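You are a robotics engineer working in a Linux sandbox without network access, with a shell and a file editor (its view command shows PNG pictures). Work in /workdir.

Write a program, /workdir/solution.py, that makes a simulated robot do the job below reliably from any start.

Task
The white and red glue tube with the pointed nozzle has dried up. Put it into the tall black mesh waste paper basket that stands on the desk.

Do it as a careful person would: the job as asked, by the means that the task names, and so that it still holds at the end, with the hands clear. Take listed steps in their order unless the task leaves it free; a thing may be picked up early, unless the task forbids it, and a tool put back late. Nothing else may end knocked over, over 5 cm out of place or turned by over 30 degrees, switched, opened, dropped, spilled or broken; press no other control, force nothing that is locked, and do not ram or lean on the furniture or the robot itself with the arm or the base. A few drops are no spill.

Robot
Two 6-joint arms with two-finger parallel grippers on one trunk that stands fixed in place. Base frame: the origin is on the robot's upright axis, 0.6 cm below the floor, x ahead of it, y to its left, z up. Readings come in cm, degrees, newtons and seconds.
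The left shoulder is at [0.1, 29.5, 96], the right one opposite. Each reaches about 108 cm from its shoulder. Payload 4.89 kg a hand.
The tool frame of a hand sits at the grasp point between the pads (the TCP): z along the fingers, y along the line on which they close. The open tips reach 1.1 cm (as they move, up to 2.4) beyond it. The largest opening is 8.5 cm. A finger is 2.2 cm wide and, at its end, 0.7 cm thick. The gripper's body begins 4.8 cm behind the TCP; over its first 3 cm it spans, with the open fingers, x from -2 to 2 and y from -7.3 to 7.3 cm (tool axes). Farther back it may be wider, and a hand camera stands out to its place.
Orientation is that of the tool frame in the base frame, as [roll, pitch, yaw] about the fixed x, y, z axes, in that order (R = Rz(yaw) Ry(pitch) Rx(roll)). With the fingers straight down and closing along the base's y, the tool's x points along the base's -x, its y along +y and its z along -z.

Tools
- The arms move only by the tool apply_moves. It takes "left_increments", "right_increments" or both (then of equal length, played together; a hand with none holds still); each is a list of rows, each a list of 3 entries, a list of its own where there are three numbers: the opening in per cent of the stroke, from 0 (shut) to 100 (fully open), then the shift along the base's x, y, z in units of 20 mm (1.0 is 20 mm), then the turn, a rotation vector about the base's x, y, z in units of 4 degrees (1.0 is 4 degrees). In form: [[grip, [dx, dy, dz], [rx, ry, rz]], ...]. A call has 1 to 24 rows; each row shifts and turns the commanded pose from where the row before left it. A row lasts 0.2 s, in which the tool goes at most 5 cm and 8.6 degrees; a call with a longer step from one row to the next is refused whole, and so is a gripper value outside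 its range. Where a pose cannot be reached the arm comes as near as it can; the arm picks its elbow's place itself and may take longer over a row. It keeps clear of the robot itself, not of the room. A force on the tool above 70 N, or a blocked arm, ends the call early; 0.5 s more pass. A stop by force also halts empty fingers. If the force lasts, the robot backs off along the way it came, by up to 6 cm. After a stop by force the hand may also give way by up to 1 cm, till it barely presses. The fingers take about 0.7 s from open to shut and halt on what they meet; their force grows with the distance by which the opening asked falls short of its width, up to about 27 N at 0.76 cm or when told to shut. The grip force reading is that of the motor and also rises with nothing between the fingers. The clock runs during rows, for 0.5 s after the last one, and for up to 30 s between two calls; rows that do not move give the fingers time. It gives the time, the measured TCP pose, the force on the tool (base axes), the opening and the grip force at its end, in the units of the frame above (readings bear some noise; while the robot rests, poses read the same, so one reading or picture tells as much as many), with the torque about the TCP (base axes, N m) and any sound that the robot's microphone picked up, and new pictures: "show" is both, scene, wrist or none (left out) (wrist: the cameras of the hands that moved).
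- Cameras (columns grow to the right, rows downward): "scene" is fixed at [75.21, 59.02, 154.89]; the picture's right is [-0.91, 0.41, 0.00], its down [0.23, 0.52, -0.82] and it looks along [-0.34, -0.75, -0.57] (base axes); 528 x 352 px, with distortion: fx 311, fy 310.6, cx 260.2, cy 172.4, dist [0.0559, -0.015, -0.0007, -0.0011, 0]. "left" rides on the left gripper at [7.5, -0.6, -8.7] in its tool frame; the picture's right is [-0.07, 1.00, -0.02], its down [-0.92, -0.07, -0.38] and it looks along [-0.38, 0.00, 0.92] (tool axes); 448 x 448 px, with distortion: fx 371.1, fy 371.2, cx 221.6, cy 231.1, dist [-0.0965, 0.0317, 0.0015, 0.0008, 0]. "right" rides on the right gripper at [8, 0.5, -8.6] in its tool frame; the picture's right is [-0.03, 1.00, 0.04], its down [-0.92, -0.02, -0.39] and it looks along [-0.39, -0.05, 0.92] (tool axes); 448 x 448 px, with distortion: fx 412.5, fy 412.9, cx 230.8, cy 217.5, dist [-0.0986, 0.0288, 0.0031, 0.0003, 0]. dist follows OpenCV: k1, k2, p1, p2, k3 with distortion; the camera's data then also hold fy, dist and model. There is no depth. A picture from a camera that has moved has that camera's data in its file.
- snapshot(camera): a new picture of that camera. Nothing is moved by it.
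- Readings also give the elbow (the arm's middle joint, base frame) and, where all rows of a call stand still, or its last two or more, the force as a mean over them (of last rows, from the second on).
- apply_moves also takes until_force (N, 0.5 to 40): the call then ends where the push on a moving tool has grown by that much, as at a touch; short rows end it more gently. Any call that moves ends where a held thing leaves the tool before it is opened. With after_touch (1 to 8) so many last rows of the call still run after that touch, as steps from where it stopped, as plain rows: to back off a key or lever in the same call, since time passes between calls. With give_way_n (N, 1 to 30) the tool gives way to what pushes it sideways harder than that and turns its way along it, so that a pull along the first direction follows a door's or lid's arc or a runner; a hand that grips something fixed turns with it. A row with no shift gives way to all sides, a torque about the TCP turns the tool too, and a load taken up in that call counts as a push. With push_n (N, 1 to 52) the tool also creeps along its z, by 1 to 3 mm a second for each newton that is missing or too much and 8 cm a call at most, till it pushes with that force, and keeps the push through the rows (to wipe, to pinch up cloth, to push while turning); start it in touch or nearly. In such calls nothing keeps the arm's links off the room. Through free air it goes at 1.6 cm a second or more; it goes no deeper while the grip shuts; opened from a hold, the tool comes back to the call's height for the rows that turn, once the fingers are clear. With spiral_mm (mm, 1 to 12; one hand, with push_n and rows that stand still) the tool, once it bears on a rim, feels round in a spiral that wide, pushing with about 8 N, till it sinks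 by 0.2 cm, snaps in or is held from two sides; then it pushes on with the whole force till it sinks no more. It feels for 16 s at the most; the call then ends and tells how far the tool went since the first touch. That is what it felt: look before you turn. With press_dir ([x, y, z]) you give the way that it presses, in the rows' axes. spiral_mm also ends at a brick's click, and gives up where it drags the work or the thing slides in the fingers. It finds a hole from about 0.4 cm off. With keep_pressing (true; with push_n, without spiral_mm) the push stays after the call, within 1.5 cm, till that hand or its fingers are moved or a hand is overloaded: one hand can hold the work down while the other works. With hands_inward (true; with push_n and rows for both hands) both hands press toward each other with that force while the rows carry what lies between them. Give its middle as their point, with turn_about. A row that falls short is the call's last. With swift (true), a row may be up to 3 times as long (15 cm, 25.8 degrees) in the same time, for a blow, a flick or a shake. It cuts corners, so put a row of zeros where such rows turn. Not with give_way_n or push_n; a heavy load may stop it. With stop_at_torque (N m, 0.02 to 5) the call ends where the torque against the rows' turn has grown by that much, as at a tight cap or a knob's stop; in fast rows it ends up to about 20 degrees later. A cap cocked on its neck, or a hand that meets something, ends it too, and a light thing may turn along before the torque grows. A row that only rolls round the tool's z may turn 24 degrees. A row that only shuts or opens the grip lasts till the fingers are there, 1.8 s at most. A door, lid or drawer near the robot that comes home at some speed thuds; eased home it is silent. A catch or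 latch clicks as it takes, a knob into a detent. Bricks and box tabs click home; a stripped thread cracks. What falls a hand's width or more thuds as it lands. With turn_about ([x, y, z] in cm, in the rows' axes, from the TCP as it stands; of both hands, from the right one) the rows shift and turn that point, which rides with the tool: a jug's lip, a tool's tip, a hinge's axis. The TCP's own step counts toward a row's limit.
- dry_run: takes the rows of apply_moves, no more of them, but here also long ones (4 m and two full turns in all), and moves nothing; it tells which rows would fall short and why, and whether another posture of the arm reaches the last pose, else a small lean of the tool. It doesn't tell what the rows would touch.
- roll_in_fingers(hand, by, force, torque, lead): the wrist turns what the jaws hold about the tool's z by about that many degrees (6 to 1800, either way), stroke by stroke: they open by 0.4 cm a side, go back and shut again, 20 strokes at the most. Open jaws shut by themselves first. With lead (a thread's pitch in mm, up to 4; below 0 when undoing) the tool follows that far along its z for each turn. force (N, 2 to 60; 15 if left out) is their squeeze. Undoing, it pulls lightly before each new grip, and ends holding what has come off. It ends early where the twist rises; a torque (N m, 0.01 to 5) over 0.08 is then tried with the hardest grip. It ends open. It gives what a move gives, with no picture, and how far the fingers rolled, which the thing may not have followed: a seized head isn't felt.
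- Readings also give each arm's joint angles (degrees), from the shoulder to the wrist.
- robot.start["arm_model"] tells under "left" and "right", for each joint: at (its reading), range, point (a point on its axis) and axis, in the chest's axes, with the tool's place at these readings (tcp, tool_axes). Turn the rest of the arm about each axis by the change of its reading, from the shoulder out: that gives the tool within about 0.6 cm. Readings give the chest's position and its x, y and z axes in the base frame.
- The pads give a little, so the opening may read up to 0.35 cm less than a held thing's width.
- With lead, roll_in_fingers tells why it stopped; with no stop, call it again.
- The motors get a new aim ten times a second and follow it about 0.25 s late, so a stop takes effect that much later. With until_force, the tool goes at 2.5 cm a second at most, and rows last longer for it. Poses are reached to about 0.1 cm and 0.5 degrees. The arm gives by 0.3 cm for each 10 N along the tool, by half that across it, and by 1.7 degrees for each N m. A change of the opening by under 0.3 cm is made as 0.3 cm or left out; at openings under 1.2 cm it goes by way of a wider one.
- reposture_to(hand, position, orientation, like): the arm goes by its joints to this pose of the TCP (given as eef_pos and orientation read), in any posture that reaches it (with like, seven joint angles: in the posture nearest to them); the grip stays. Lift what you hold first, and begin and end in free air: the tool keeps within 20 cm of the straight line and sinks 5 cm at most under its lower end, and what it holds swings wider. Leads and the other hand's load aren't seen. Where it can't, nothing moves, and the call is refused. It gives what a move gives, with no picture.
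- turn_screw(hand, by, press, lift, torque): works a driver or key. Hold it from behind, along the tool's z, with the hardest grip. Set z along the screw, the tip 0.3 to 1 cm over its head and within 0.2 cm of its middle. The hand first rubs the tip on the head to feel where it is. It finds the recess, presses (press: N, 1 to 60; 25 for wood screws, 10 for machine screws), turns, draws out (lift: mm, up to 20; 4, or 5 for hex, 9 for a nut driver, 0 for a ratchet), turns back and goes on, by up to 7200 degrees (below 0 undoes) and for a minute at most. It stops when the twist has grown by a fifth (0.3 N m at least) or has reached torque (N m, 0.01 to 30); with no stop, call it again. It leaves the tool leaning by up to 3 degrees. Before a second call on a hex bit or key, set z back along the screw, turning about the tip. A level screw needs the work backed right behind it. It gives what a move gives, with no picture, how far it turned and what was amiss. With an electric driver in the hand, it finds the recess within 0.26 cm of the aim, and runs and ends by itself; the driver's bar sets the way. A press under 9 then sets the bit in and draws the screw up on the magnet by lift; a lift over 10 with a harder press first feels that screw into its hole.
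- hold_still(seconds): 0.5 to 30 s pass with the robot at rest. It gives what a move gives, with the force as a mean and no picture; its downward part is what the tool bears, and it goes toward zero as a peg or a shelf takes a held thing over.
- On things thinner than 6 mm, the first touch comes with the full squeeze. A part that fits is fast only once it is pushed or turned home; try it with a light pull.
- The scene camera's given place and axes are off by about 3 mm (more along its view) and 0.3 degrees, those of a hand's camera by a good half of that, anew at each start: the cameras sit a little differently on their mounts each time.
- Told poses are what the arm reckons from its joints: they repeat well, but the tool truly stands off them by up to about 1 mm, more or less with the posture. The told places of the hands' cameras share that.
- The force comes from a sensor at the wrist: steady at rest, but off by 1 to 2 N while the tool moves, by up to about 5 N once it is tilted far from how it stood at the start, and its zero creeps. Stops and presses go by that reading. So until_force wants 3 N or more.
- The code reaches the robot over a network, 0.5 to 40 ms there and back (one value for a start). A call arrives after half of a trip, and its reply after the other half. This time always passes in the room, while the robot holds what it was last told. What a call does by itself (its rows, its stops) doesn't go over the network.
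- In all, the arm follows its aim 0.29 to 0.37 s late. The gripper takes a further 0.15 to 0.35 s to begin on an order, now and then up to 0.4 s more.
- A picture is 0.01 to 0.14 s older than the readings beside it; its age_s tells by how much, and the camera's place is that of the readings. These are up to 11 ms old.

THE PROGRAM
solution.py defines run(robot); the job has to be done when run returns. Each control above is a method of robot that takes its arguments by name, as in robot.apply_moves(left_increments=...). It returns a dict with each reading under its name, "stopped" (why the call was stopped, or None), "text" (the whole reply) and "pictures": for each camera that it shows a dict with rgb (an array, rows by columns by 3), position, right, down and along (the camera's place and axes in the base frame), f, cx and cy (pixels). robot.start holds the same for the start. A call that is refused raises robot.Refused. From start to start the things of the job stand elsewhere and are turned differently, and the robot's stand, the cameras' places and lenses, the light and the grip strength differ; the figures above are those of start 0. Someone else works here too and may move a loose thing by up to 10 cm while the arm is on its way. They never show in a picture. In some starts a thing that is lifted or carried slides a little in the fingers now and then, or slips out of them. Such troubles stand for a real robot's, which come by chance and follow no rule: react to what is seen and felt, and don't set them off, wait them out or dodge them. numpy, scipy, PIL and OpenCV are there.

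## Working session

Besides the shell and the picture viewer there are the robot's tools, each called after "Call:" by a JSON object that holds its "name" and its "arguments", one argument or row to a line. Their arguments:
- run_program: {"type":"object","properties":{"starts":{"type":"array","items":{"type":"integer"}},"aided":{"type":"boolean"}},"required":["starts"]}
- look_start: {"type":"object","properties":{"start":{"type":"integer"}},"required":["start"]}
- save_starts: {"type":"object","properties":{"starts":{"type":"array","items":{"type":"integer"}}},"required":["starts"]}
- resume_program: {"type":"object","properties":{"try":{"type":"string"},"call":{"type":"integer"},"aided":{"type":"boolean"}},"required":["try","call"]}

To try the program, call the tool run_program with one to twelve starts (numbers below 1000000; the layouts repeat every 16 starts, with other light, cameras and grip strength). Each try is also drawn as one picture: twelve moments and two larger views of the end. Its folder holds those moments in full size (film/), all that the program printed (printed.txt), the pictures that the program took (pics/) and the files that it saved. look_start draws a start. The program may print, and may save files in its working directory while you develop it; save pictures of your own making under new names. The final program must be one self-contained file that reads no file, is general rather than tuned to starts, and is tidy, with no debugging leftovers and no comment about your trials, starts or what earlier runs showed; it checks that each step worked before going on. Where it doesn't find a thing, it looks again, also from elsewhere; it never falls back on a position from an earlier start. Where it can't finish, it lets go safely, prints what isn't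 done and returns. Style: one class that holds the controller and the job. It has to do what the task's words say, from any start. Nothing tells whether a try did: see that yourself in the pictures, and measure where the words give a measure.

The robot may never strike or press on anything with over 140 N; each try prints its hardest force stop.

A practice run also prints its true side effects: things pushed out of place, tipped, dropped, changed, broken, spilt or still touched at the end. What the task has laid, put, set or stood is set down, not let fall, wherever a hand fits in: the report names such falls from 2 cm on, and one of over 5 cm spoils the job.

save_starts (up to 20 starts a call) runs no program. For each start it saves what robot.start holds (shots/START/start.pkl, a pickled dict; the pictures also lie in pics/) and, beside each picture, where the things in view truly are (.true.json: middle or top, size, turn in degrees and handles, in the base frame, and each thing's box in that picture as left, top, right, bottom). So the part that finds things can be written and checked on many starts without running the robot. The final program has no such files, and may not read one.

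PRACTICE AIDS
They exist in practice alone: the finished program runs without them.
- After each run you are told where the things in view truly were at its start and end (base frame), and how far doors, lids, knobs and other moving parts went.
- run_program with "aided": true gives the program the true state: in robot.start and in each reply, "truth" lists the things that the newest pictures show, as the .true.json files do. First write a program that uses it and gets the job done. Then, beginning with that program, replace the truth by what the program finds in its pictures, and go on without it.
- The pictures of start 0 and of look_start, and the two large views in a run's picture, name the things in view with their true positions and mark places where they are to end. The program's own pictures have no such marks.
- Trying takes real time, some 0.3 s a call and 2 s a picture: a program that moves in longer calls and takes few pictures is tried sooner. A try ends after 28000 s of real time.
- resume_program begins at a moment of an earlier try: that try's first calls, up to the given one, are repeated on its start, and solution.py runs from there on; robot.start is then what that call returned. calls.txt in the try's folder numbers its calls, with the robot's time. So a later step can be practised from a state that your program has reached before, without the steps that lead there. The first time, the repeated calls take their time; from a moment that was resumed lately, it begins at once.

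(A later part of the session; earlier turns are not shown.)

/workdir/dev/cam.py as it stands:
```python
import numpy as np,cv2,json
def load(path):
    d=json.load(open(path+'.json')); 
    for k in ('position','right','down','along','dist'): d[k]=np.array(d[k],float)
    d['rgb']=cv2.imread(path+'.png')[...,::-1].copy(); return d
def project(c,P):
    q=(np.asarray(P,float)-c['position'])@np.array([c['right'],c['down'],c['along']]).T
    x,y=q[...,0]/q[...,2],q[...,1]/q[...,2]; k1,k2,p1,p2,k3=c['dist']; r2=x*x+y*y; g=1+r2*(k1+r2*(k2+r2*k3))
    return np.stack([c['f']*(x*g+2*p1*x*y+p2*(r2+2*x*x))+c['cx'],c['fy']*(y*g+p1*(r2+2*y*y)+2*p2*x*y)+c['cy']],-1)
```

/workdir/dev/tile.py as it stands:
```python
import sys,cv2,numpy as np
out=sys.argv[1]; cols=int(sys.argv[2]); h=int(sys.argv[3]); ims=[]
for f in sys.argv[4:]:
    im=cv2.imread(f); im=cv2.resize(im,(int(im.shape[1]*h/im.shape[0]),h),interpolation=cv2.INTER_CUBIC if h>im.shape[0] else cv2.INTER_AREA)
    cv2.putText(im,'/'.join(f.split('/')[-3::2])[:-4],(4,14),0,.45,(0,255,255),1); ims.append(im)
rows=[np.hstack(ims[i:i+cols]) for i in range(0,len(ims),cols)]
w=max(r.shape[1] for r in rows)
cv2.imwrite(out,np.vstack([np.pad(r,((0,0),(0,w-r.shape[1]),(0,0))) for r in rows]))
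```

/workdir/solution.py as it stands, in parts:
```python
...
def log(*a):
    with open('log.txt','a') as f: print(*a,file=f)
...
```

```bash
cd /workdir; cat > dev/core.py <<'E'
"""Put the glue tube into the mesh waste paper basket. Lengths are in cm, angles in degrees."""
import itertools
from types import SimpleNamespace

import cv2
import numpy as np
from scipy import ndimage
from scipy.spatial.transform import Rotation

UP = np.array([0.0, 0.0, 1.0])
SIDE = {"left": 1, "right": -1}
USUAL_DESK = 76.0           # where the search for the desk's height begins

# The tube's shape at size 1, along its axis from the flat end to the nozzle's tip.
TUBE_ALONG = np.array([-6.3, 2.8, 3.3, 4.5, 6.15])
TUBE_HALF_WIDTH = np.array([1.62, 1.08, 0.55, 0.5, 0.2])
TUBE_AXIS_HEIGHT, TUBE_AXIS_SLOPE = 0.72, 0.12
TUBE_BAND, TUBE_BAND_END = -5.3, -3.8
TUBE_GRASP = 1.2

# The basket's shape; its place, radius and height are measured.
RIM_HALF_WIDTH, RIM_HALF_HEIGHT = 0.35, 0.65
FOOT_RATIO, FOOT_HEIGHT, FLOOR_THICKNESS, WALL_FLARE = 0.78, 2.5, 0.5, 0.1

# Balls (x, y, z, radius) in the tool frame that cover the hand without its camera.
HAND_BALLS = np.array([
    [0, 2.4, 1, 1.3], [0, -2.4, 1, 1.3], [0, 2.8, -1, 1.5], [0, -2.8, -1, 1.5],
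    [0, 4, -3, 2], [0, -4, -3, 2], [0, 4.5, -6, 2.4], [0, -4.5, -6, 2.4],
    [0, 0, -7, 3], [0, 0, -11, 4.2], [0, 0, -14, 4.4], [0, 0, -17, 4.8], [0, 0, -20.5, 5],
    [-4, 1, -10, 2.3], [-4, -1, -10, 2.3]])
CAMERA_RADIUS, WRIST_RADIUS, FOREARM_RADIUS = 2.4, 5.4, 6.0
MARGIN = 1.3                # kept between the arm and the basket

STROKE = 8.53
OPENING = 4.7               # for going round the tube and for letting it go
TIP_REACH = 2.12            # of the finger tips beyond the TCP at that opening
SQUEEZE = 0.8               # how far under the tube's width the jaws are sent
HOLD_FORCE, TOUCH_FORCE = 6.0, 5.0
ROW_CM, ROW_DEGREES, ROW_SECONDS, MAX_ROWS = 2.0, 4.0, 0.2, 24
FAST, CARRY, SLOW = 20.0, 12.0, 5.0     # cm a second
ATTEMPTS = 8


class GlueTubeJob:
    """One hand takes the tube and lowers it into the basket; the other hand's camera watches.

    A pose is (position, axes), a tube is (x, y, angle of the nozzle, size) and a basket is
    (x, y, height of the rim, radius of the rim).
    """

    def __init__(self, robot):
        self.robot = robot
        self.state = robot.start
        self.hand, self.watcher = "left", "right"
        self.opening = {hand: self.state[f"{hand}_finger_gap"] for hand in SIDE}
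        self.arms = {hand: self.measure_arm(hand) for hand in SIDE}
        self.desk = USUAL_DESK
        self.basket = None
        self.load = None        # balls that cover the held tube, in the tool frame
        self.taken_at = None    # the pose in which it was gripped

    # ---------------------------------------------------------------- the job

    def run(self):
        try:
            self.do_job()
            print("Done: the glue tube lies in the waste paper basket.")
        except (RuntimeError, self.robot.Refused) as trouble:
            print(f"Not done: the glue tube is not known to be in the basket ({trouble}).")
            self.give_up()

    def do_job(self):
        views = [self.make_view(picture) for picture in self.state["pictures"].values()]
        views = self.locate_basket(views)
        self.park(self.watcher)
        self.measure_basket(views)
        for attempt in itertools.count():
            tube = self.locate_tube()
            if self.in_basket(tube):
                self.travel(self.beside_basket())
                return
            if attempt == ATTEMPTS:
                raise RuntimeError("it could not be brought there")
            if self.pick_up(tube) and self.carry_over_basket():
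                self.lower_and_release()
            else:
                self.let_go()

    def locate_basket(self, views):
        """Find the basket, from other places if need be, and return the views that show it."""
        homes = {hand: self.pose(hand) for hand in SIDE}
        for ahead, outward in ((0, 12), (12, 0), (-8, 6), (8, 25)):
            if self.find_basket(views):
                return views
            for hand, (position, axes) in homes.items():
                self.move((position + [ahead, outward * SIDE[hand], 4], axes), hand=hand)
            views = self.look("scene", *SIDE)
        if self.find_basket(views):
            return views
        raise RuntimeError("the basket was not found")

    def measure_basket(self, earlier):
        """Get the basket's size and the desk's height from earlier views and the watcher's."""
        for rise in (0, 6, -6):
            if rise:
                self.park(self.watcher, rise)
            views = self.look(self.watcher, "scene")
            if self.find_basket(views):
                basket = self.fit_basket(views + earlier, self.basket)
                if self.basket_match(views, basket) > 0.4 < self.basket_match(earlier, basket):
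                    self.basket, self.desk = basket, self.fit_desk(views + earlier, basket)
                    return
                earlier = views
        raise RuntimeError("the basket could not be measured")

    def basket_moved(self):
        """Look whether the basket still stands where it was, and follow it."""
        before = self.basket
        views = self.look(self.watcher)
        if self.basket_match(views, before) < 0.45:
            views += self.look("scene")
            self.find_basket(views)
            self.park(self.watcher, 3)
            self.measure_basket(views)
        return np.linalg.norm(self.basket[:2] - before[:2]) > 0.5

    def locate_tube(self):
        """Find the tube on the desk or in the basket, from other places if need be."""
        lookouts = [self.beside_basket(ahead, outward, 18)
                    for ahead, outward in ((0, 28), (-6, 12), (-8, 45), (12, 35))]
        for lookout in [None] + lookouts:
            if lookout is not None:
                self.basket_moved()
                if self.clearance(lookout) < MARGIN:
                    continue
                self.travel(lookout)
            for camera in (self.hand, "scene", self.watcher):
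                tube = self.find_tube(*self.look(camera))
                if tube is not None:
                    return tube
        raise RuntimeError("the tube was not found")

    def in_basket(self, tube):
        return np.linalg.norm(tube[:2] - self.basket[:2]) < FOOT_RATIO * self.basket[3] - 1

    def pick_up(self, tube):
        """Come down on the tube, looking again on the way, feel for the desk and grip."""
        for height, speed, tolerance in ((13, FAST, 3.0), (3.5, CARRY, 1.2)):
            position, axes = self.plan_grasp(tube)
            if not self.travel((position + height * self.way_up(position), axes), speed):
                return False
            if self.basket_moved():
                return False
            seen = self.follow_tube(*self.look(self.hand), tube)
            if seen is None or np.linalg.norm(seen[:2] - tube[:2]) > tolerance:
                self.rise_to(self.desk + 22)
                return False
            tube = seen
        position, axes = self.plan_grasp(tube, axes)
        self.move((position + 3 * self.way_up(position), axes), SLOW)
        self.move((position - 1.8 * UP, axes), 2, until_force=TOUCH_FORCE)
        touch = self.pose()[0][2] - position[2]
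        if self.state["stopped"] and touch < 1.5:
            self.taken_at = (position + (touch + 0.35) * UP, axes)
            self.move(self.taken_at, SLOW)
            self.grip(2 * tube[3] * self.half_width(TUBE_GRASP) - SQUEEZE)
            if self.holding():
                self.load = self.tube_balls(tube, (position, axes))
                return True
            self.let_go()
        self.rise_to(self.desk + 22)
        return False

    def carry_over_basket(self):
        self.rise_to(self.desk + 7, SLOW)
        if not (self.holding() and self.travel(self.beside_basket(), CARRY)):
            return False
        self.basket_moved()
        for _ in range(ATTEMPTS):
            if not (self.holding() and self.travel(self.plan_entry(), CARRY)):
                return False
            if not self.basket_moved():
                return self.holding()
        raise RuntimeError("the basket does not stand still")

    def lower_and_release(self):
        """Go in as deep as the wrist can above the rim, open, and come out the same way."""
        entry = self.pose()
        release = self.plan_release(entry)
        near = self.between(entry, release, 0.8)
        if self.move(near, CARRY):
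            self.move(release, 2.5, until_force=TOUCH_FORCE)
        self.let_go()
        self.move(entry, CARRY)

    def give_up(self):
        """Set a tube that is still held back on the desk, open the hand and lift it clear."""
        try:
            if self.holding():
                position, axes = self.taken_at
                self.travel((position + 3 * UP, axes), CARRY)
                self.move(self.taken_at, 2, until_force=TOUCH_FORCE)
            self.let_go()
            if self.basket is not None:
                self.rise_to(self.basket[2] + 6)
        except (RuntimeError, self.robot.Refused) as trouble:
            print(f"The hand could not be cleared: {trouble}")

    # ---------------------------------------------------------------- planning

    def plan_grasp(self, tube, keep_axes=None):
        """The pose with the tips on the desk astride the tube; it leans only near the basket."""
        spot = self.tube_points(tube[None], TUBE_GRASP, 0)[0, 0]
        options = []
        for flip, skew, pitch, roll in itertools.product(
                (0, 180), (0, -15, 15, -30, 30), range(-30, 31, 10), (0, -6, 6, -12, 12)):
            yaw = tube[2] + flip + skew
            cost = abs(skew) + abs(pitch) / 2 + 2 * abs(roll) + 2 * self.heading(yaw)[0]
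            options.append((cost, yaw, pitch, roll))
        choices = (self.tool_axes(*angles) for _, *angles in sorted(options))
        if keep_axes is not None:
            pass
        for axes in choices:
            tips = (OPENING / 2 + 0.7) * abs(axes[2, 1]) + 1.1 * abs(axes[2, 0])
            height = self.desk + tips - TIP_REACH * axes[2, 2]
            position = spot + axes[:, 2] * (height - spot[2]) / axes[2, 2]
            above = position + 35 * self.way_up(position)
            if self.path_clearance([(position, axes), (above, axes)]) >= MARGIN:
                return position, axes
        raise RuntimeError("the hand has no room where the tube lies")

    def plan_entry(self):
        """The pose over the basket's middle, leaning outward only as far as the reach demands."""
        for pitch in range(0, 46, 5):
            yaw = self.yaw_to_arm(self.basket[:3])
            pose = (self.basket[:3] + 8 * UP - self.heading(yaw), self.tool_axes(yaw, pitch))
            if self.clearance(pose) >= MARGIN:
                return pose
        raise RuntimeError("the basket is out of reach")

    def plan_release(self, entry):
        """The pose in the basket that brings the tube lowest and has a clear way from the entry."""
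        yaw = self.yaw_to_arm(self.basket[:3])
        options = []
        for pitch in range(-20, 46, 5):
            axes = self.tool_axes(yaw, pitch)
            hang = np.min(self.load[:, :3] @ axes[2] - self.load[:, 3])
            for offset, depth in itertools.product(range(-4, 4), np.arange(2, 22, 0.5)):
                position = self.basket[:3] + offset * self.heading(yaw) - depth * UP
                options.append((hang - depth + 0.05 * abs(offset), (position, axes)))
        for _, pose in sorted(options, key=lambda option: option[0]):
            if self.path_clearance([pose, entry]) >= MARGIN:
                return pose
        raise RuntimeError("the hand does not fit into the basket")

    def beside_basket(self, ahead=2, outward=27, over_rim=11):
        position = self.basket[:3] + [ahead, outward * SIDE[self.hand], over_rim]
        return position, self.tool_axes(self.yaw_to_arm(position))

    def way_up(self, position):
        """The shift for each cm of height: straight up, but away from the basket close beside it."""
        away = (position - self.basket[:3]) * [1, 1, 0]
        distance = np.linalg.norm(away)
        beside = 0.8 * self.basket[3] < distance < self.basket[3] + 12
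        return UP + 0.12 * away / distance if beside else UP

    def measure_arm(self, hand):
        """The arm's dimensions from its model, and the balls that cover its hand and camera."""
        model, camera = self.state["arm_model"][hand], self.state["pictures"][hand]
        base, shoulder, _, elbow, forearm, wrist, _ = np.array(model["point"])
        across, tool = np.array(model["axis"][1]), np.array(model["axis"][6])
        tcp = np.array(model["tcp"])
        hub = tcp + tool * ((wrist - tcp) @ tool)
        position, axes = self.pose(hand)
        housing = (camera["position"] - 1.4 * np.array(camera["along"]) - position) @ axes
        return SimpleNamespace(
            base=base + self.state["chest position"],
            upper=np.linalg.norm(np.cross(elbow - shoulder, across)),
            lower=np.linalg.norm(forearm - elbow),
            hub_back=np.linalg.norm(hub - tcp), hub_link=np.linalg.norm(hub - wrist),
            hub_side=(hub - base) @ across, forearm_side=(forearm - wrist) @ across,
            balls=np.vstack([HAND_BALLS, [*housing, CAMERA_RADIUS]]))

    def yaw_to_arm(self, hub):
        """The direction from the wrist's hub back along the arm."""
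        arm = self.arms[self.hand]
        x, y, _ = hub - arm.base
        aside = np.clip(arm.hub_side / np.hypot(x, y), -1, 1)
        return 180 + np.degrees(np.arctan2(y, x) - np.arcsin(aside))

    def arm_balls(self, pose):
        """Balls that cover the wrist and forearm, or None where the arm cannot take the pose."""
        arm, (position, axes) = self.arms[self.hand], pose
        hub = position - arm.hub_back * axes[:, 2]
        across = self.heading(self.yaw_to_arm(hub) - 90)
        link = np.cross(across, axes[:, 2])
        link /= np.linalg.norm(link)
        wrist = hub + arm.hub_link * link
        span = wrist - arm.hub_side * across - arm.base
        length = np.linalg.norm(span)
        if not 15 < length < arm.upper + arm.lower - 1 or link @ axes[:, 0] < -0.96:
            return None
        bend = np.arccos((length ** 2 + arm.lower ** 2 - arm.upper ** 2) / (2 * length * arm.lower))
        to_elbow = (np.sin(bend) * np.cross(span, across) - np.cos(bend) * span) / length
        forearm = wrist + arm.forearm_side * across
        links = ((hub, wrist, WRIST_RADIUS, 5), (wrist, forearm, WRIST_RADIUS, 6),
                 (forearm, forearm + arm.lower * to_elbow, FOREARM_RADIUS, 14))
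        return np.vstack([np.linspace([*a, radius], [*b, radius], n) for a, b, radius, n in links])

    def clearance(self, pose):
        """The least distance of arm, hand and load from the basket's wall; -inf out of reach."""
        arm = self.arm_balls(pose)
        if arm is None:
            return -np.inf
        hand = self.arms[self.hand].balls
        if self.load is not None:
            hand = np.vstack([hand, self.load])
        centres = np.vstack([pose[0] + hand[:, :3] @ pose[1].T, arm[:, :3]])
        x, y, top, radius = self.basket
        foot = np.array([FOOT_RATIO * radius, self.desk])
        wall = np.array([radius, top]) - RIM_HALF_WIDTH - foot
        points = np.column_stack([np.hypot(centres[:, 0] - x, centres[:, 1] - y), centres[:, 2]])
        nearest = foot + np.clip((points - foot) @ wall / (wall @ wall), 0, 1)[:, None] * wall
        gaps = np.linalg.norm(points - nearest, axis=1) - np.r_[hand[:, 3], arm[:, 3]]
        return gaps.min() - RIM_HALF_WIDTH

    def path_clearance(self, poses, enough=MARGIN):
        """The least clearance along straight moves; it gives up at the first that is too small."""
        least = self.clearance(poses[0])
        for start, goal in zip(poses, poses[1:]):
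            if least < enough:
                break
            shift, turn = self.difference(start, goal)
            steps = int(max(np.linalg.norm(shift) / 1.5, np.linalg.norm(turn) / 6)) + 1
            least = min(least, *(self.clearance(self.between(start, goal, (i + 1) / steps))
                                 for i in range(steps)))
        return least

    def tube_balls(self, tube, pose):
        along = np.array([-6, -6, -3.5, -3.5, -1, 2, 4, 5.8])
        across = np.array([-1.3, 1.3, -0.8, 0.8, 0, 0, 0, 0])
        radii = [0.4, 0.4, 0.7, 0.7, 1.1, 1.1, 0.6, 0.4]
        centres = self.tube_points(tube[None], along, across)[0]
        return np.column_stack([(centres - pose[0]) @ pose[1], radii])

    # ---------------------------------------------------------------- motion

    def pose(self, hand=None):
        hand = hand or self.hand
        turn = Rotation.from_euler("xyz", self.state[f"{hand}_orientation"], degrees=True)
        return np.array(self.state[f"{hand}_eef_pos"], float), turn.as_matrix()

    def send(self, hand, steps, **options):
        """Play (shift, turn) steps as rows; False if the robot stopped early."""
        grip = float(np.clip(100 * self.opening[hand] / STROKE, 0, 100))
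        rows = [[grip, (shift / ROW_CM).tolist(), (turn / ROW_DEGREES).tolist()]
                for shift, turn in steps]
        for first in range(0, len(rows), MAX_ROWS):
            part = {f"{hand}_increments": rows[first:first + MAX_ROWS]}
            self.state = self.robot.apply_moves(**part, **options)
            if self.state["stopped"]:
                return False
        return True

    def move(self, goal, speed=FAST, hand=None, **options):
        """Go straight to a pose with a soft start and end; True if the hand got there."""
        hand = hand or self.hand
        shift, turn = self.difference(self.pose(hand), goal)
        count = int(max(np.linalg.norm(shift) / (speed * ROW_SECONDS), np.linalg.norm(turn) / 8))
        shares = np.array([0.5] + [1] * count + [0.5, 0]) / (count + 1)
        whole = self.send(hand, [(share * shift, share * turn) for share in shares], **options)
        return whole and np.linalg.norm(self.pose(hand)[0] - goal[0]) < 1

    def travel(self, goal, speed=FAST):
        """Go to a pose, over the height of the rim if the straight way is not clear."""
        start = self.pose()
        over_start, over_goal = (self.raised(pose, self.basket[2] + 8) for pose in (start, goal))
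        routes = ([goal], [over_goal, goal], [over_start, goal], [over_start, over_goal, goal],
                  [over_start, self.beside_basket(), over_goal, goal])
        enough = min(MARGIN, max(self.clearance(start), -3)) - 0.4
        for route in routes:
            first = self.between(start, route[0], 0.05)
            if self.path_clearance([first] + route, enough) >= enough:
                return all(self.move(pose, speed) for pose in route)
        raise RuntimeError("there is no clear way round the basket")

    def raised(self, pose, height):
        position, axes = pose
        return position + max(height - position[2], 0) * self.way_up(position), axes

    def rise_to(self, height, speed=CARRY):
        return self.move(self.raised(self.pose(), height), speed)

    def park(self, hand, rise=0):
        """Put a hand out of the way, high on its own side, with its camera on the basket."""
        yaw = 180 - 65 * SIDE[hand]
        position = self.basket[:3] + 31 * self.heading(yaw) + (27 + rise) * UP
        self.move((position, self.tool_axes(yaw, 18 - rise / 2)), hand=hand)

    def grip(self, opening):
        self.opening[self.hand] = opening
        self.send(self.hand, [(np.zeros(3), np.zeros(3))] * 3)

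    def let_go(self):
        self.load = None
        if self.opening[self.hand] != OPENING:
            self.grip(OPENING)

    def holding(self):
        gap, force = (self.state[f"{self.hand}_finger_{name}"] for name in ("gap", "force"))
        return self.opening[self.hand] < OPENING and force > HOLD_FORCE and 0.8 < gap < 3.4

    # ---------------------------------------------------------------- seeing the tube

    def find_tube(self, view):
        """Try the tube's outline at each red and each white spot of the desk; None if none fits."""
        grid = self.desk_grid(0.4) + 0.5 * UP
        angles = np.arange(0, 360, 7.5)
        guesses = []
        for image, blur, places in ((view.red, 1.3, [TUBE_BAND]), (view.white, 2.5, [-3, -1, 1])):
            top = self.sample(view, image, grid)
            seen = np.float32(np.isfinite(top))
            near, wide = (cv2.GaussianBlur(np.nan_to_num(top), (0, 0), sigma)
                          / (cv2.GaussianBlur(seen, (0, 0), sigma) + 1e-6) for sigma in (blur, 6))
            for spot in grid[self.peaks((near - wide) * seen, 0.04, 40)]:
                tubes = np.vstack([np.column_stack([(spot - along * self.heading(angles))[:, :2],
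                                                    angles, np.ones_like(angles)])
                                   for along in places])
                scores = self.rate(self.tube_edges(view, tubes, 0.7), 0.15)
                guesses.append((scores.max(), tubes[scores.argmax()]))
        guesses.sort(key=lambda guess: -guess[0])
        tubes = [self.fit_tube(view, tube) for score, tube in guesses[:8] if score > 0.4]
        rated = [(self.tube_match(view, tube), tube) for tube in tubes
                 if self.has_tube_colours(view, tube)]
        match, tube = max(rated, key=lambda pair: pair[0], default=(0, None))
        return tube if match > 0.8 else None

    def follow_tube(self, view, tube):
        """Fit the tube close to where it was; near the hand only a part of it need be in view."""
        fit = self.fit_tube(view, tube)
        return fit if self.tube_match(view, fit) > 0.75 else self.find_tube(view)

    def fit_tube(self, view, tube):
        for reach, step in ((0.6, 0.4), (max(0.15, 1.5 * self.pixel_size(view, tube)), 0.16)):
            tube = self.climb(lambda tubes: self.rate(self.tube_edges(view, tubes, reach), 0.6),
                              tube, step * np.array([1, 1, 10, 0.1]))
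        return tube

    def tube_match(self, view, tube):
        """The share of the outline in view that lies on an edge."""
        edges = self.tube_edges(view, tube[None], max(0.3, 2 * self.pixel_size(view, tube)))
        seen = np.isfinite(edges)
        return np.mean(edges[seen] > 0.1) if seen.mean() > 0.4 and 0.8 < tube[3] < 1.25 else 0

    def has_tube_colours(self, view, tube):
        """Whether it has a red band and a body that is colourless and whiter than its surroundings."""
        along, across = (grid.ravel() for grid in np.mgrid[-5.6:2.5:0.3, -0.8:0.81:0.2])
        half = self.half_width(along)
        inside = self.tube_points(tube[None], along, across * half)[0]
        around = self.tube_points(tube[None], along, np.copysign(half + 1, across))[0]
        red, warm, white = (self.sample(view, im, inside) for im in (view.red, view.warm, view.white))
        ground = self.sample(view, view.white, around)
        if not (np.isfinite(red).all() and np.isfinite(ground).any()):
            return False
        body = along > TUBE_BAND_END
        tint = np.percentile(red[body], 30)
        return (abs(tint) < 0.3 and abs(np.median(warm[body])) < 0.4
                and np.percentile(red[~body], 85) > tint + 0.15
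                and np.percentile(white[body], 25) > np.nanpercentile(ground, 70) + 0.15)

    def tube_edges(self, view, tubes, reach):
        """The contrast across the outline, point by point, for each of several tubes."""
        side = np.arange(-5.7, 5.9, 0.4)
        end, tip = np.linspace(-1.2, 1.2, 7), np.zeros(3)
        outlines = []
        for outward in (-reach, reach):
            half = np.maximum(self.half_width(side) + outward, 0)
            along = np.r_[side, side, np.full(7, -5.85 - outward), tip + TUBE_ALONG[-1] + outward]
            outlines.append(self.tube_points(tubes, along, np.r_[half, -half, end, tip]))
        inner, outer = outlines
        edges = self.sample(view, view.white, inner) - self.sample(view, view.white, outer)
        band = along < TUBE_BAND_END
        red = self.sample(view, view.red, inner[:, band]) - self.sample(view, view.red, outer[:, band])
        edges[:, band] = np.maximum(edges[:, band], red)
        return edges

    def tube_points(self, tubes, along, across):
        x, y, angle, size = tubes.T[..., None]
        cos, sin = np.cos(np.radians(angle)), np.sin(np.radians(angle))
        return np.stack([x + size * (along * cos - across * sin),
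                         y + size * (along * sin + across * cos),
                         self.desk + size * (TUBE_AXIS_HEIGHT + TUBE_AXIS_SLOPE * along)], -1)

    def pixel_size(self, view, tube):
        return np.linalg.norm(view.position - [tube[0], tube[1], self.desk]) / view.focal[0]

    @staticmethod
    def half_width(along):
        return np.interp(along, TUBE_ALONG, TUBE_HALF_WIDTH)

    # ---------------------------------------------------------------- seeing the basket

    def find_basket(self, views):
        """Seek a dark round foot on the desk with a rim above it; keep it and tell if found."""
        grid = self.desk_grid(1.5)
        everywhere = np.insert(grid.reshape(-1, 3), 3, 13.0, axis=1)
        scores = self.foot_score(views, everywhere, 1.8, 18).reshape(grid.shape[:2])
        shifts = np.arange(-1.5, 1.6, 0.5)
        offsets = np.array(list(itertools.product(
            shifts, shifts, np.arange(23, 36.1, 0.6), np.arange(-1, 0.7, 0.4))))
        found = []
        for spot in grid[self.peaks(scores, 0.1, 4)]:
            foot = np.r_[spot, 13.0]
            for reach in (0.8, 0.35):
                foot = self.climb(lambda feet: self.foot_score(views, feet, reach, 36),
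                                  foot, [reach, reach, 0, reach])
            rims = sum(self.rate(self.rim_line(view, foot + offsets, 0.6, 30), 0.3) for view in views)
            basket = self.fit_basket(views, foot + offsets[rims.argmax()])
            found.append((self.basket_match(views, basket), basket))
        match, basket = max(found, key=lambda pair: pair[0], default=(0, None))
        if match < 0.4:
            return False
        self.basket, self.desk = basket, self.fit_desk(views, basket)
        return True

    def fit_basket(self, views, basket):
        def on_line(baskets):
            return sum(self.rate(self.rim_line(view, baskets, 0.6, 48), 0.3) for view in views)

        def on_edges(baskets):
            return sum(self.rate(abs(self.rim_edges(view, baskets, 0.15, 90)), 0.6).sum(0)
                       for view in views)

        basket = self.climb(on_line, basket, [0.4, 0.4, 0.4, 0.2])
        return self.climb(on_edges, basket, [0.2, 0.2, 0.2, 0.1])

    def fit_desk(self, views, basket):
        """The desk's height: where the foot stands straight under the rim."""
        foot = np.array([basket[0], basket[1], self.desk, basket[3]])
        for reach in (0.8, 0.25):
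            foot = self.climb(lambda feet: self.foot_score(views, feet, reach, 72),
                              foot, [0, 0, reach, reach / 2])
        return foot[2]

    def basket_match(self, views, basket):
        """The share of the rim that shows as a line, in the two views that show it best."""
        shares = [np.mean(self.rim_line(view, basket[None], 0.35, 72) > 0.1) for view in views]
        return np.mean(sorted(shares)[-2:])

    def rim_edges(self, view, baskets, reach, count):
        """The contrast on either side of the rim, point by point, for each of several baskets."""
        angles = np.arange(count) * 360 / count
        outward = self.heading(angles)
        ring = (baskets[:, None, :3] - RIM_HALF_HEIGHT * UP
                + (baskets[:, None, 3:] - RIM_HALF_WIDTH) * outward)
        sight = view.position - ring.mean(0)
        normal = np.cross(self.heading(angles + 90), sight)
        normal /= np.linalg.norm(normal, axis=1, keepdims=True)
        half = np.hypot(RIM_HALF_WIDTH * (normal * outward).sum(1), RIM_HALF_HEIGHT * normal[:, 2])
        reach = np.maximum(reach, 1.3 * np.linalg.norm(sight, axis=1) / view.focal[0])
        off, on = normal * (half + reach)[:, None], normal * np.maximum(half - reach, 0)[:, None]
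        return np.stack([self.sample(view, view.bright, ring + side * off)
                         - self.sample(view, view.bright, ring + side * on) for side in (-1, 1)])

    def rim_line(self, view, baskets, reach, count):
        """How much darker, or how much lighter, the rim is than both of its sides."""
        sides = self.rim_edges(view, baskets, reach, count)
        return np.maximum(sides.min(0), -sides.max(0))

    def foot_score(self, views, feet, reach, count):
        """How well feet (x, y, height of the desk, radius of the rim) stand out from the desk."""
        outward = self.heading(np.arange(count) * 360 / count)
        ring = feet[:, None, :3] + FOOT_RATIO * feet[:, None, 3:] * outward
        scores = []
        for view in views:
            far_side = ((view.position - ring) * (outward - WALL_FLARE * UP)).sum(-1) < 0
            edge = ring + far_side[..., None] * FOOT_HEIGHT * (UP + WALL_FLARE * outward)
            wood = view.bright + view.warm
            scores.append(self.rate(self.sample(view, wood, edge + reach * outward)
                                    - self.sample(view, wood, edge - reach * outward), 0.6))
        return np.mean(scores, axis=0)

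    # ---------------------------------------------------------------- pictures and geometry

    def look(self, *cameras):
        return [self.make_view(self.robot.snapshot(camera=camera)["pictures"][camera])
                for camera in cameras]

    def desk_grid(self, step):
        x, y = np.mgrid[15:95:step, -60:60:step]
        return np.stack([x, y, np.full_like(x, self.desk)], -1)

    @staticmethod
    def make_view(picture):
        """A camera's data and its picture as logarithms, whose differences ignore light and cast."""
        logs = np.log(cv2.GaussianBlur(np.float32(picture["rgb"]), (0, 0), 0.8) + 10)
        return SimpleNamespace(
            position=np.array(picture["position"], float),
            axes=np.array([picture["right"], picture["down"], picture["along"]], float),
            focal=(picture["f"], picture.get("fy", picture["f"])),
            centre=(picture["cx"], picture["cy"]),
            dist=np.float32(picture.get("dist", np.zeros(5))),
            bright=logs.mean(2), white=logs.min(2) - 0.4 * logs.max(2),
            red=logs[..., 0] - logs[..., 1], warm=logs[..., 0] - logs[..., 2])

    @staticmethod
    def sample(view, image, points):
        """The image's values where points of the room appear in it; NaN outside the picture."""
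        local = np.float32((points - view.position) @ view.axes.T)
        depth = np.maximum(local[..., 2], 0.1)
        x, y = local[..., 0] / depth, local[..., 1] / depth
        k1, k2, p1, p2, k3 = view.dist
        r2 = np.minimum(x * x + y * y, 2)
        gain = 1 + r2 * (k1 + r2 * (k2 + r2 * k3))
        column = view.focal[0] * (x * gain + 2 * p1 * x * y + p2 * (r2 + 2 * x * x)) + view.centre[0]
        row = view.focal[1] * (y * gain + 2 * p2 * x * y + p1 * (r2 + 2 * y * y)) + view.centre[1]
        places = [row, np.where(r2 < 2, column, -9)]
        return ndimage.map_coordinates(image, places, order=1, cval=np.nan)

    @staticmethod
    def rate(contrasts, full):
        """The mean of contrasts that level off at full; what is out of view counts for nothing."""
        return np.nan_to_num(np.tanh(contrasts / full)).mean(-1)

    @staticmethod
    def peaks(image, floor, count):
        rows, columns = np.nonzero((image == ndimage.maximum_filter(image, 9)) & (image > floor))
        order = np.argsort(-image[rows, columns])[:count]
        return rows[order], columns[order]

    @staticmethod
    def climb(score, start, step):
        """Pattern search for the maximum of a score that rates many rows of parameters at once."""
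        best = np.array(start, float)
        pattern = np.array(list(itertools.product(*[(0, -s, s) if s else (0,) for s in step])))
        for scale in (1, 0.5, 0.25):
            for _ in range(8):
                choice = int(np.argmax(score(best + scale * pattern)))
                if choice == 0:
                    break
                best = best + scale * pattern[choice]
        return best

    @staticmethod
    def heading(angle):
        angle = np.radians(angle)
        return np.stack([np.cos(angle), np.sin(angle), np.zeros_like(angle)], -1)

    @staticmethod
    def tool_axes(yaw, pitch=0, roll=0):
        """Fingers down with the camera on the side of yaw; pitch leans the wrist to that side."""
        return Rotation.from_euler("xyz", [180 + roll, pitch, yaw], degrees=True).as_matrix()

    @staticmethod
    def difference(start, goal):
        return goal[0] - start[0], Rotation.from_matrix(goal[1] @ start[1].T).as_rotvec(degrees=True)

    def between(self, start, goal, share):
        shift, turn = self.difference(start, goal)
        turned = Rotation.from_rotvec(share * turn, degrees=True).as_matrix()
        return start[0] + share * shift, turned @ start[1]


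def run(robot):
    GlueTubeJob(robot).run()
E
python3 - <<'E'
s=open('/workdir/dev/core.py').read()
s=s.replace("def plan_grasp(self, tube, keep_axes=None)","def plan_grasp(self, tube)").replace("        if keep_axes is not None:\n            pass\n","").replace("self.plan_grasp(tube, axes)","self.plan_grasp(tube)")
s=s.replace("        self.move((position + 3 * self.way_up(position), axes), SLOW)\n","        self.travel((position + 3 * UP, axes), SLOW)\n")
s=s.replace("        self.measure_basket(views)\n        for attempt","        self.measure_basket(views)\n        self.let_go()\n        for attempt")
open('/workdir/dev/core.py','w').write(s)
E
cat > dev/tv.py <<'E'
import sys,pickle,json,time,glob,numpy as np
from types import SimpleNamespace
from core import *
np.set_printoptions(precision=2,suppress=True,linewidth=200)
mode=sys.argv[1]; A=[]
for s in sorted(int(p.split('/')[1]) for p in glob.glob('shots/*')):
    d=pickle.load(open(f'shots/{s}/start.pkl','rb'))
    T={t['name']:t for c in ('scene','left','right') for t in json.load(open(f'shots/{s}/pics/000_{c}.true.json'))['things']}
    g,b=T['glue tube'],T['waste paper basket']
    v=GlueTubeJob(SimpleNamespace(start=d))
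    views={c:v.make_view(d['pictures'][c]) for c in ('left','right','scene')}
    t=time.time()
    if mode=='t':
        v.desk=b['foot_top_z'][0]
        for c,w in views.items():
            r=v.find_tube(w)
            if r is None:
                if c!='right': print('miss',s,c)
            elif np.linalg.norm(r[:2]-g['centre'][:2])>2 or abs((r[2]-g['yaw']+90)%360-180)>5: print('FALSE',s,c,r,v.tube_match(w,r))
            else: A.append([np.linalg.norm(r[:2]-g['centre'][:2]),v.tube_match(w,r)])
    else:
        W=list(views.values())
        if not v.find_basket(W): print('miss',s); continue
        tr=np.array(b['centre'][:2]+[b['foot_top_z'][1],b['size'][0]/2])
        A.append(np.r_[v.basket-tr,v.desk-b['foot_top_z'][0],v.basket_match(W,v.basket)])
        if abs(A[-1][:5]).max()>1.2: print(s,A[-1])
print('time',time.time()-t,len(A)); print(np.percentile(A,[0,5,50,95,100],axis=0))
E
python3 dev/tv.py t > dev/t.txt 2>&1 & python3 dev/tv.py b; wait; cat dev/t.txt
```

```text
miss 16
70 [ 1.   -0.08 -1.2   0.06 -1.07  0.62]
time 0.623443603515625 75
[[-0.71 -0.41 -1.2  -0.53 -1.07  0.4 ]
 [-0.64 -0.35 -0.75 -0.41 -0.5   0.53]
 [-0.14  0.03  0.   -0.08  0.19  0.67]
 [ 0.38  0.35  0.47  0.15  0.93  0.8 ]
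 [ 1.    0.47  0.7   0.41  1.    0.9 ]]
FALSE 7 right [ 83.61  10.35 289.3    1.14] 0.8285714285714286
FALSE 14 right [ 85.72 -25.21 220.1    1.18] 0.8857142857142857
FALSE 22 right [ 90.32   1.62 114.8    1.18] 0.9142857142857143
miss 23 left
miss 23 scene
FALSE 26 right [ 96.11   3.45 288.3    0.81] 0.9
FALSE 32 right [ 93.93 -19.45 215.5    0.88] 0.8714285714285714
FALSE 34 right [ 91.01  -6.22 233.1    1.15] 0.8428571428571429
miss 37 left
FALSE 45 right [ 88.41 -17.56 246.9    0.91] 0.8285714285714286
FALSE 49 right [ 88.6    5.   281.8    1.09] 0.8142857142857143
FALSE 55 right [ 84.44  11.32 289.6    0.88] 0.9
FALSE 61 right [ 89.45 -12.91 225.9    1.14] 0.8285714285714286
FALSE 69 right [ 88.59 -24.02  63.8    0.82] 0.8428571428571429
FALSE 70 right [ 89.02 -14.58  63.9    1.04] 0.8571428571428571
time 0.6238892078399658 179
[[0.04 0.81]
 [0.09 0.99]
 [0.38 1.  ]
 [1.05 1.  ]
 [1.42 1.  ]]
```

```bash
cd /workdir; python3 dev/tile.py dev/a.png 3 448 shots/23/pics/000_left.png shots/23/pics/000_scene.png shots/16/pics/000_right.png; cat > dev/t1.py <<'E'
import sys,pickle,json,numpy as np
from core import *
np.set_printoptions(precision=2,suppress=True,linewidth=200)
s=23
d=pickle.load(open(f'shots/{s}/start.pkl','rb'))
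T={t['name']:t for c in ('scene','left','right') for t in json.load(open(f'shots/{s}/pics/000_{c}.true.json'))['things']}
print(T['glue tube'])
E
python3 dev/t1.py
```

```text
{'name': 'glue tube', 'centre': [41.4, 22.9, 77.2], 'size': [3.3, 12.5, 2.1], 'yaw': -128.0, 'tilt': 7, 'foot_top_z': [75.5, 79.0], 'box': [397, 50, 455, 136]}
```

View /workdir/dev/a.png

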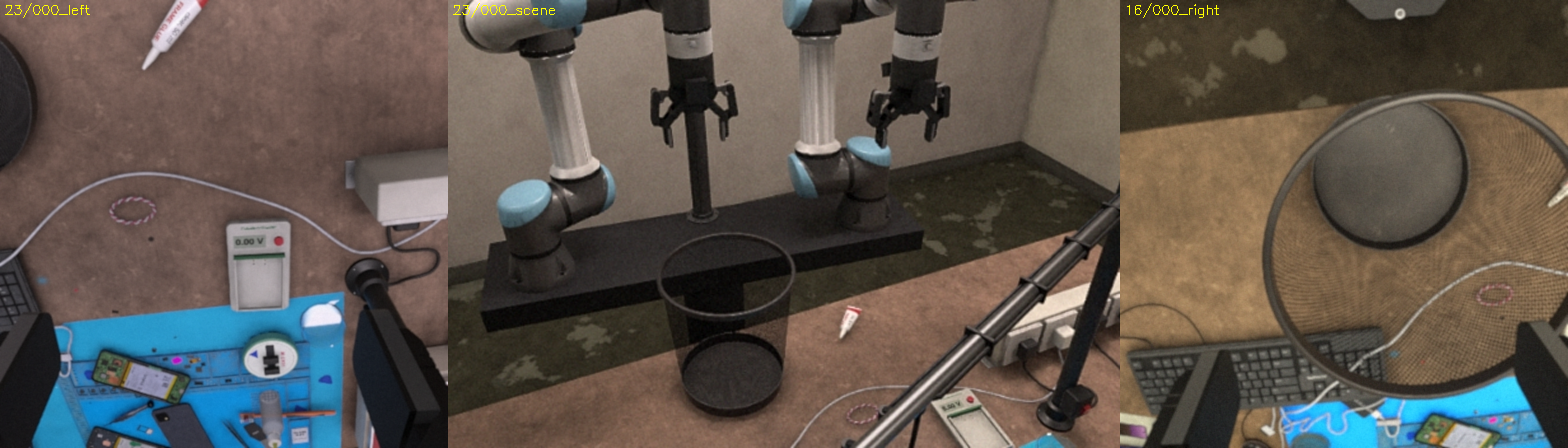

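```bash
cd /workdir; python3 - <<'E'
s=open('dev/core.py').read()
a=s.index("    def has_tube_colours"); b=s.index("    def tube_edges")
s=s[:a]+'''    def tube_likeness(self, view, tube):
        """How well a white body of this shape explains the picture; 0 if the colours are wrong."""
        along, across = (grid.ravel() for grid in np.mgrid[-7.6:7.6:0.2, -3:3.1:0.2])
        points = self.tube_points(tube[None], along, across)[0]
        red, warm, white = (self.sample(view, image, points)
                            for image in (view.red, view.warm, view.white))
        outside = np.maximum(abs(across) - self.half_width(along), abs(along) - TUBE_ALONG[-1])
        body = (outside < -0.15) & (along > TUBE_BAND_END)
        band = (outside < -0.15) & ~body
        if not np.isfinite(red[body | band]).all():
            return 0
        tint = np.percentile(red[body], 30)
        colourless = abs(tint) < 0.3 and abs(np.median(warm[body])) < 0.4
        if not colourless or np.percentile(red[band], 85) < tint + 0.15:
            return 0
        used = body | (outside > 0.25) & np.isfinite(white)
        return np.corrcoef(white[used], body[used])[0, 1]

'''+s[b:]
s=s.replace('''        rated = [(self.tube_match(view, tube), tube) for tube in tubes
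                 if self.has_tube_colours(view, tube)]
        match, tube = max(rated, key=lambda pair: pair[0], default=(0, None))
        return tube if match > 0.8 else None''','''        rated = [(self.tube_match(view, tube) * self.tube_likeness(view, tube), tube)
                 for tube in tubes]
        score, tube = max(rated, key=lambda pair: pair[0], default=(0, None))
        return tube if score > 0.4 else None''')
s=s.replace('''        shares = [np.mean(self.rim_line(view, basket[None], 0.35, 72) > 0.1) for view in views]
''','''        lines = [self.rim_line(view, basket[None], 0.35, 90) for view in views]
        shares = [np.mean(line > 0.1) / max(np.isfinite(line).mean(), 0.7) for line in lines]
''')
open('dev/core.py','w').write(s)
s=open('dev/tv.py').read()
s=s.replace("v.tube_match(w,r)","v.tube_match(w,r),v.tube_likeness(w,r)")
open('dev/tv.py','w').write(s)
E
cat > dev/tb2.py <<'E'
import sys,pickle,json,glob,numpy as np
from types import SimpleNamespace
from core import *
from cam import load
np.set_printoptions(precision=2,suppress=True,linewidth=200)
for s in (3,5,10,13,14,15):
    d=pickle.load(open(f'shots/{s}/start.pkl','rb'))
    T={t['name']:t for c in ('scene','left','right') for t in json.load(open(f'shots/{s}/pics/000_{c}.true.json'))['things']}
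    g,b=T['glue tube'],T['waste paper basket']; tr=np.array(b['centre'][:2]+[b['foot_top_z'][1],b['size'][0]/2])
    v=GlueTubeJob(SimpleNamespace(start=d))
    W=[v.make_view(d['pictures'][c]) for c in ('left','right','scene')]
    R=[v.make_view(load(p[:-4])) for p in sorted(glob.glob(f'dev/data/a{s}/*_right.png'))[1:]]
    v.find_basket([R[0],W[2]]); e0=np.r_[v.basket-tr,v.desk-b['foot_top_z'][0]]
    v.basket=v.fit_basket(W+R[:1],v.basket); v.desk=v.fit_desk(W+R[:1],v.basket)
    b2=v.fit_basket([W[1],R[0]],v.basket)
    print(s,e0,np.r_[v.basket-tr,v.desk-b['foot_top_z'][0]],np.r_[b2-tr,v.fit_desk([W[1],R[0]],b2)-b['foot_top_z'][0]],np.array([v.basket_match([r],v.basket) for r in R]))
    for p in sorted(glob.glob(f'dev/data/a{s}/*_left.png'))[1:]:
        w=v.make_view(load(p[:-4])); r=v.find_tube(w); t0=np.array(g['centre'][:2]+[g['yaw']+90,g['size'][1]/12.5]); f=v.fit_tube(w,t0+[.4,-.4,2,0])
        print('   ',p[-12:],None if r is None else np.r_[r,v.tube_match(w,r),v.tube_likeness(w,r)],np.r_[f-t0,v.tube_match(w,f)] if v.tube_match(w,f) else '')
E
python3 dev/tv.py t > dev/t.txt 2>&1 & python3 dev/tv.py b; python3 dev/tb2.py; wait; cat dev/t.txt
```

```text
70 [ 1.   -0.08 -1.2   0.06 -1.07  0.64]
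time 0.6360068321228027 76
[[-1.19 -0.41 -1.2  -0.53 -1.07  0.42]
 [-0.66 -0.35 -0.75 -0.41 -0.5   0.53]
 [-0.15  0.02  0.   -0.07  0.2   0.68]
 [ 0.38  0.35  0.46  0.16  0.93  0.79]
 [ 1.    0.47  0.7   0.71  1.    0.87]]
3 [ 0.24 -0.11 -0.15  0.03  0.69] [ 0.04 -0.01 -0.15 -0.07  0.56] [ 0.04 -0.01 -0.15 -0.1   0.84] [0.83 0.86]
    002_left.png [ 58.01  16.18 234.7    0.96   1.     0.97] [-0.12 -0.14 -0.4  -0.    1.  ]
    003_left.png [ 57.95  16.07 235.1    0.94   1.     0.95] [-0.14 -0.22 -0.2  -0.02  1.  ]
    004_left.png [ 57.86  15.92 234.8    0.93   1.     0.91] [-0.24 -0.38 -0.2  -0.03  1.  ]
    006_left.png None 
    009_left.png None 
    010_left.png None 
    012_left.png None 
    013_left.png None 
    014_left.png [ 55.5  -20.67 148.9    0.87   0.61   0.78] 
    016_left.png None 
5 [-0.05 -0.36 -0.35 -0.04  0.1 ] [-0.15 -0.16 -0.4  -0.09 -0.04] [ 0.1  -0.06 -0.7   0.04 -0.5 ] [0.83 0.9 ]
    002_left.png [ 39.36  13.49 109.     0.95   1.     0.95] [-0.26  0.2   0.    0.    1.  ]
    003_left.png [ 39.4   13.49 108.6    0.95   1.     0.93] [-0.2   0.18 -0.4  -0.01  1.  ]
    004_left.png [ 39.54  13.34 108.6    0.97   1.     0.89] [-0.16  0.24 -0.6  -0.01  0.99]
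    006_left.png [ 39.47  13.54 108.6    0.94   1.     0.78] [-0.14  0.26 -0.4  -0.01  1.  ]
    009_left.png [ 56.61 -33.67 169.7    1.     0.87   0.82] [ 3.66 -6.92  2.2   0.14  0.56]
    010_left.png None 
    012_left.png None 
    013_left.png None 
    014_left.png [ 55.52 -18.21 147.9    0.98   1.     0.88] 
    016_left.png [ 55.32 -18.2  149.     0.96   1.     0.85] 
10 [-1.   -0.45  0.2   0.14 -0.52] [-0.8  -0.1   0.4  -0.04  0.21] [ 0.15  0.05 -0.6   0.04 -0.37] [0.42 0.36]
    002_left.png [42.5  11.66 92.    1.05  1.    0.93] [-0.1  -0.04 -0.   -0.01  1.  ]
    004_left.png [42.54 11.76 92.    1.05  1.    0.91] [-0.06  0.06  0.   -0.01  1.  ]
    005_left.png [42.56 11.88 91.8   1.03  0.99  0.86] [-0.04  0.18 -0.2  -0.02  0.99]
    007_left.png None [-0.06  0.58 -0.   -0.08  0.98]
    010_left.png None 
    011_left.png None 
    013_left.png None 
    014_left.png None 
    015_left.png [ 57.09 -16.17 158.3    1.05   1.     0.86] 
    017_left.png [ 56.95 -16.23 159.1    1.05   1.     0.83] 
13 [-0.45 -0.65  0.15 -0.21  0.4 ] [-0.05  0.   -0.25 -0.11  0.27] [ 0.1  -0.05 -0.55  0.04 -0.  ] [0.73 0.79]
    002_left.png [ 41.55  26.55 267.3    0.95   1.     0.98] [ 0.04 -0.18  0.4  -0.    1.  ]
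    004_left.png [ 41.45  26.53 267.3    0.94   1.     0.94] [-0.04 -0.2   0.6  -0.01  1.  ]
    005_left.png [ 41.43  26.41 267.5    0.93   1.     0.92] [-0.06 -0.28  0.6  -0.02  1.  ]
    007_left.png [ 41.4   26.38 267.4    0.92   1.     0.87] [-0.1  -0.32  0.6  -0.03  1.  ]
    010_left.png None 
    011_left.png [ 89.21 -13.17 228.4    1.18   0.77   0.52] 
    013_left.png None 
    014_left.png [ 59.41 -19.09 149.4    1.06   0.84   0.67] 
    015_left.png [ 52.61 -14.79 147.     0.89   0.96   0.92] 
    017_left.png [ 52.32 -14.78 147.6    0.89   0.96   0.89] 
14 [-0.09 -0.19 -0.15 -0.06  0.4 ] [-0.04 -0.04 -0.2  -0.04  0.14] [-0.04  0.06 -0.4  -0.04  0.01] [0.89 0.87]
    002_left.png [ 41.5   25.74 185.4    1.04   1.     0.96] [-0.4   0.14  0.4   0.    1.  ]
    003_left.png [ 41.54  25.74 185.2    1.04   1.     0.92] [-0.36  0.14  0.2  -0.    1.  ]
    004_left.png [ 41.51  25.75 185.1    1.04   0.99   0.84] [-0.38  0.14  0.2  -0.    0.99]
    006_left.png [ 41.59  25.69 185.5    1.04   0.99   0.76] [-0.32  0.1   0.6  -0.01  0.99]
    009_left.png [ 95.26  34.32 267.8    1.06   0.8    0.62] [ 7.44  2.6   1.   -0.02  0.83]
    010_left.png None 
    012_left.png None 
    013_left.png [ 65.6  -31.16 149.4    1.2    0.83   0.75] 
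    014_left.png [ 56.74 -23.29 140.9    0.89   0.91   0.88] 
    016_left.png [ 56.3  -23.11 141.5    0.9    0.96   0.87] 
15 [-0.26  0.16 -0.35  0.    0.14] [ 0.04  0.26 -0.45  0.03 -0.11] [ 0.04  0.26 -0.45  0.   -0.13] [0.8  0.86]
    002_left.png [ 49.87   0.17 354.7    1.01   1.     0.97] [ 0.18  0.   -0.8  -0.    1.  ]
    003_left.png [ 49.8    0.25 354.6    1.01   1.     0.96] [ 0.1   0.06 -0.4  -0.01  1.  ]
    004_left.png [49.77  0.23 -5.7   1.    1.    0.9 ] [ 0.04  0.04 -0.4  -0.01  1.  ]
    006_left.png [ 48.62   0.22 181.8    0.96   0.66   0.66] [-0.02  0.08 -0.4  -0.02  0.98]
    009_left.png [44.77  1.55 89.7   0.99  0.71  0.79] [ 0.16 -0.04  4.2   0.07  0.64]
    010_left.png [ 48.76 -17.38 236.2    1.07   0.71   0.8 ] 
    012_left.png [ 50.56 -20.96 238.4    0.94   0.66   0.75] 
    013_left.png None 
    014_left.png [ 53.96 -27.24 331.     1.03   1.     0.89] 
    016_left.png [ 53.86 -27.27 331.1    1.02   1.     0.93] 
FALSE 1 right [ 87.99   0.57 279.5    1.  ] 0.7285714285714285 0.5821611443255373
FALSE 4 right [ 95.37  -9.07 233.9    0.95] 0.8428571428571429 0.4752451748567894
FALSE 7 right [ 83.61  10.35 289.3    1.14] 0.8285714285714286 0.5067427817780389
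FALSE 13 right [ 91.43 -28.07 137.4    1.05] 0.8571428571428571 0.5315339752898337
FALSE 14 right [ 85.72 -25.21 220.1    1.18] 0.8857142857142857 0.4703533031447389
FALSE 18 right [ 83.8    5.48 282.2    0.85] 0.9142857142857143 0.5800470730535838
FALSE 22 right [ 90.32   1.62 114.8    1.18] 0.9142857142857143 0.48744760382563496
miss 23 left
FALSE 23 right [ 91.29  -2.75 236.1    1.1 ] 0.7857142857142857 0.5662288272854986
FALSE 26 right [ 96.11   3.45 288.3    0.81] 0.9 0.6532114789618634
FALSE 32 right [ 88.74   2.54 282.     0.8 ] 0.9428571428571428 0.7548745736501833
FALSE 34 right [ 90.99  -6.23 233.2    1.15] 0.8428571428571429 0.544441108655914
miss 37 left
FALSE 45 right [ 84.34  -3.08 285.     0.87] 0.8 0.5055294356877204
FALSE 49 right [ 88.59   5.02 281.8    1.09] 0.8142857142857143 0.7054583772546054
FALSE 51 right [ 94.35 -34.39 132.4    0.98] 0.7714285714285715 0.592423122252059
FALSE 52 right [97.12 -7.32 62.2   0.95] 0.7714285714285715 0.5780414200590653
FALSE 55 right [ 84.39  11.52 289.7    0.84] 0.9285714285714286 0.7900952694966148
miss 67 scene
time 0.7000608444213867 176
[[0.04 0.81 0.59]
 [0.1  0.99 0.82]
 [0.37 1.   0.96]
 [1.06 1.   0.98]
 [1.44 1.   0.99]]
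```

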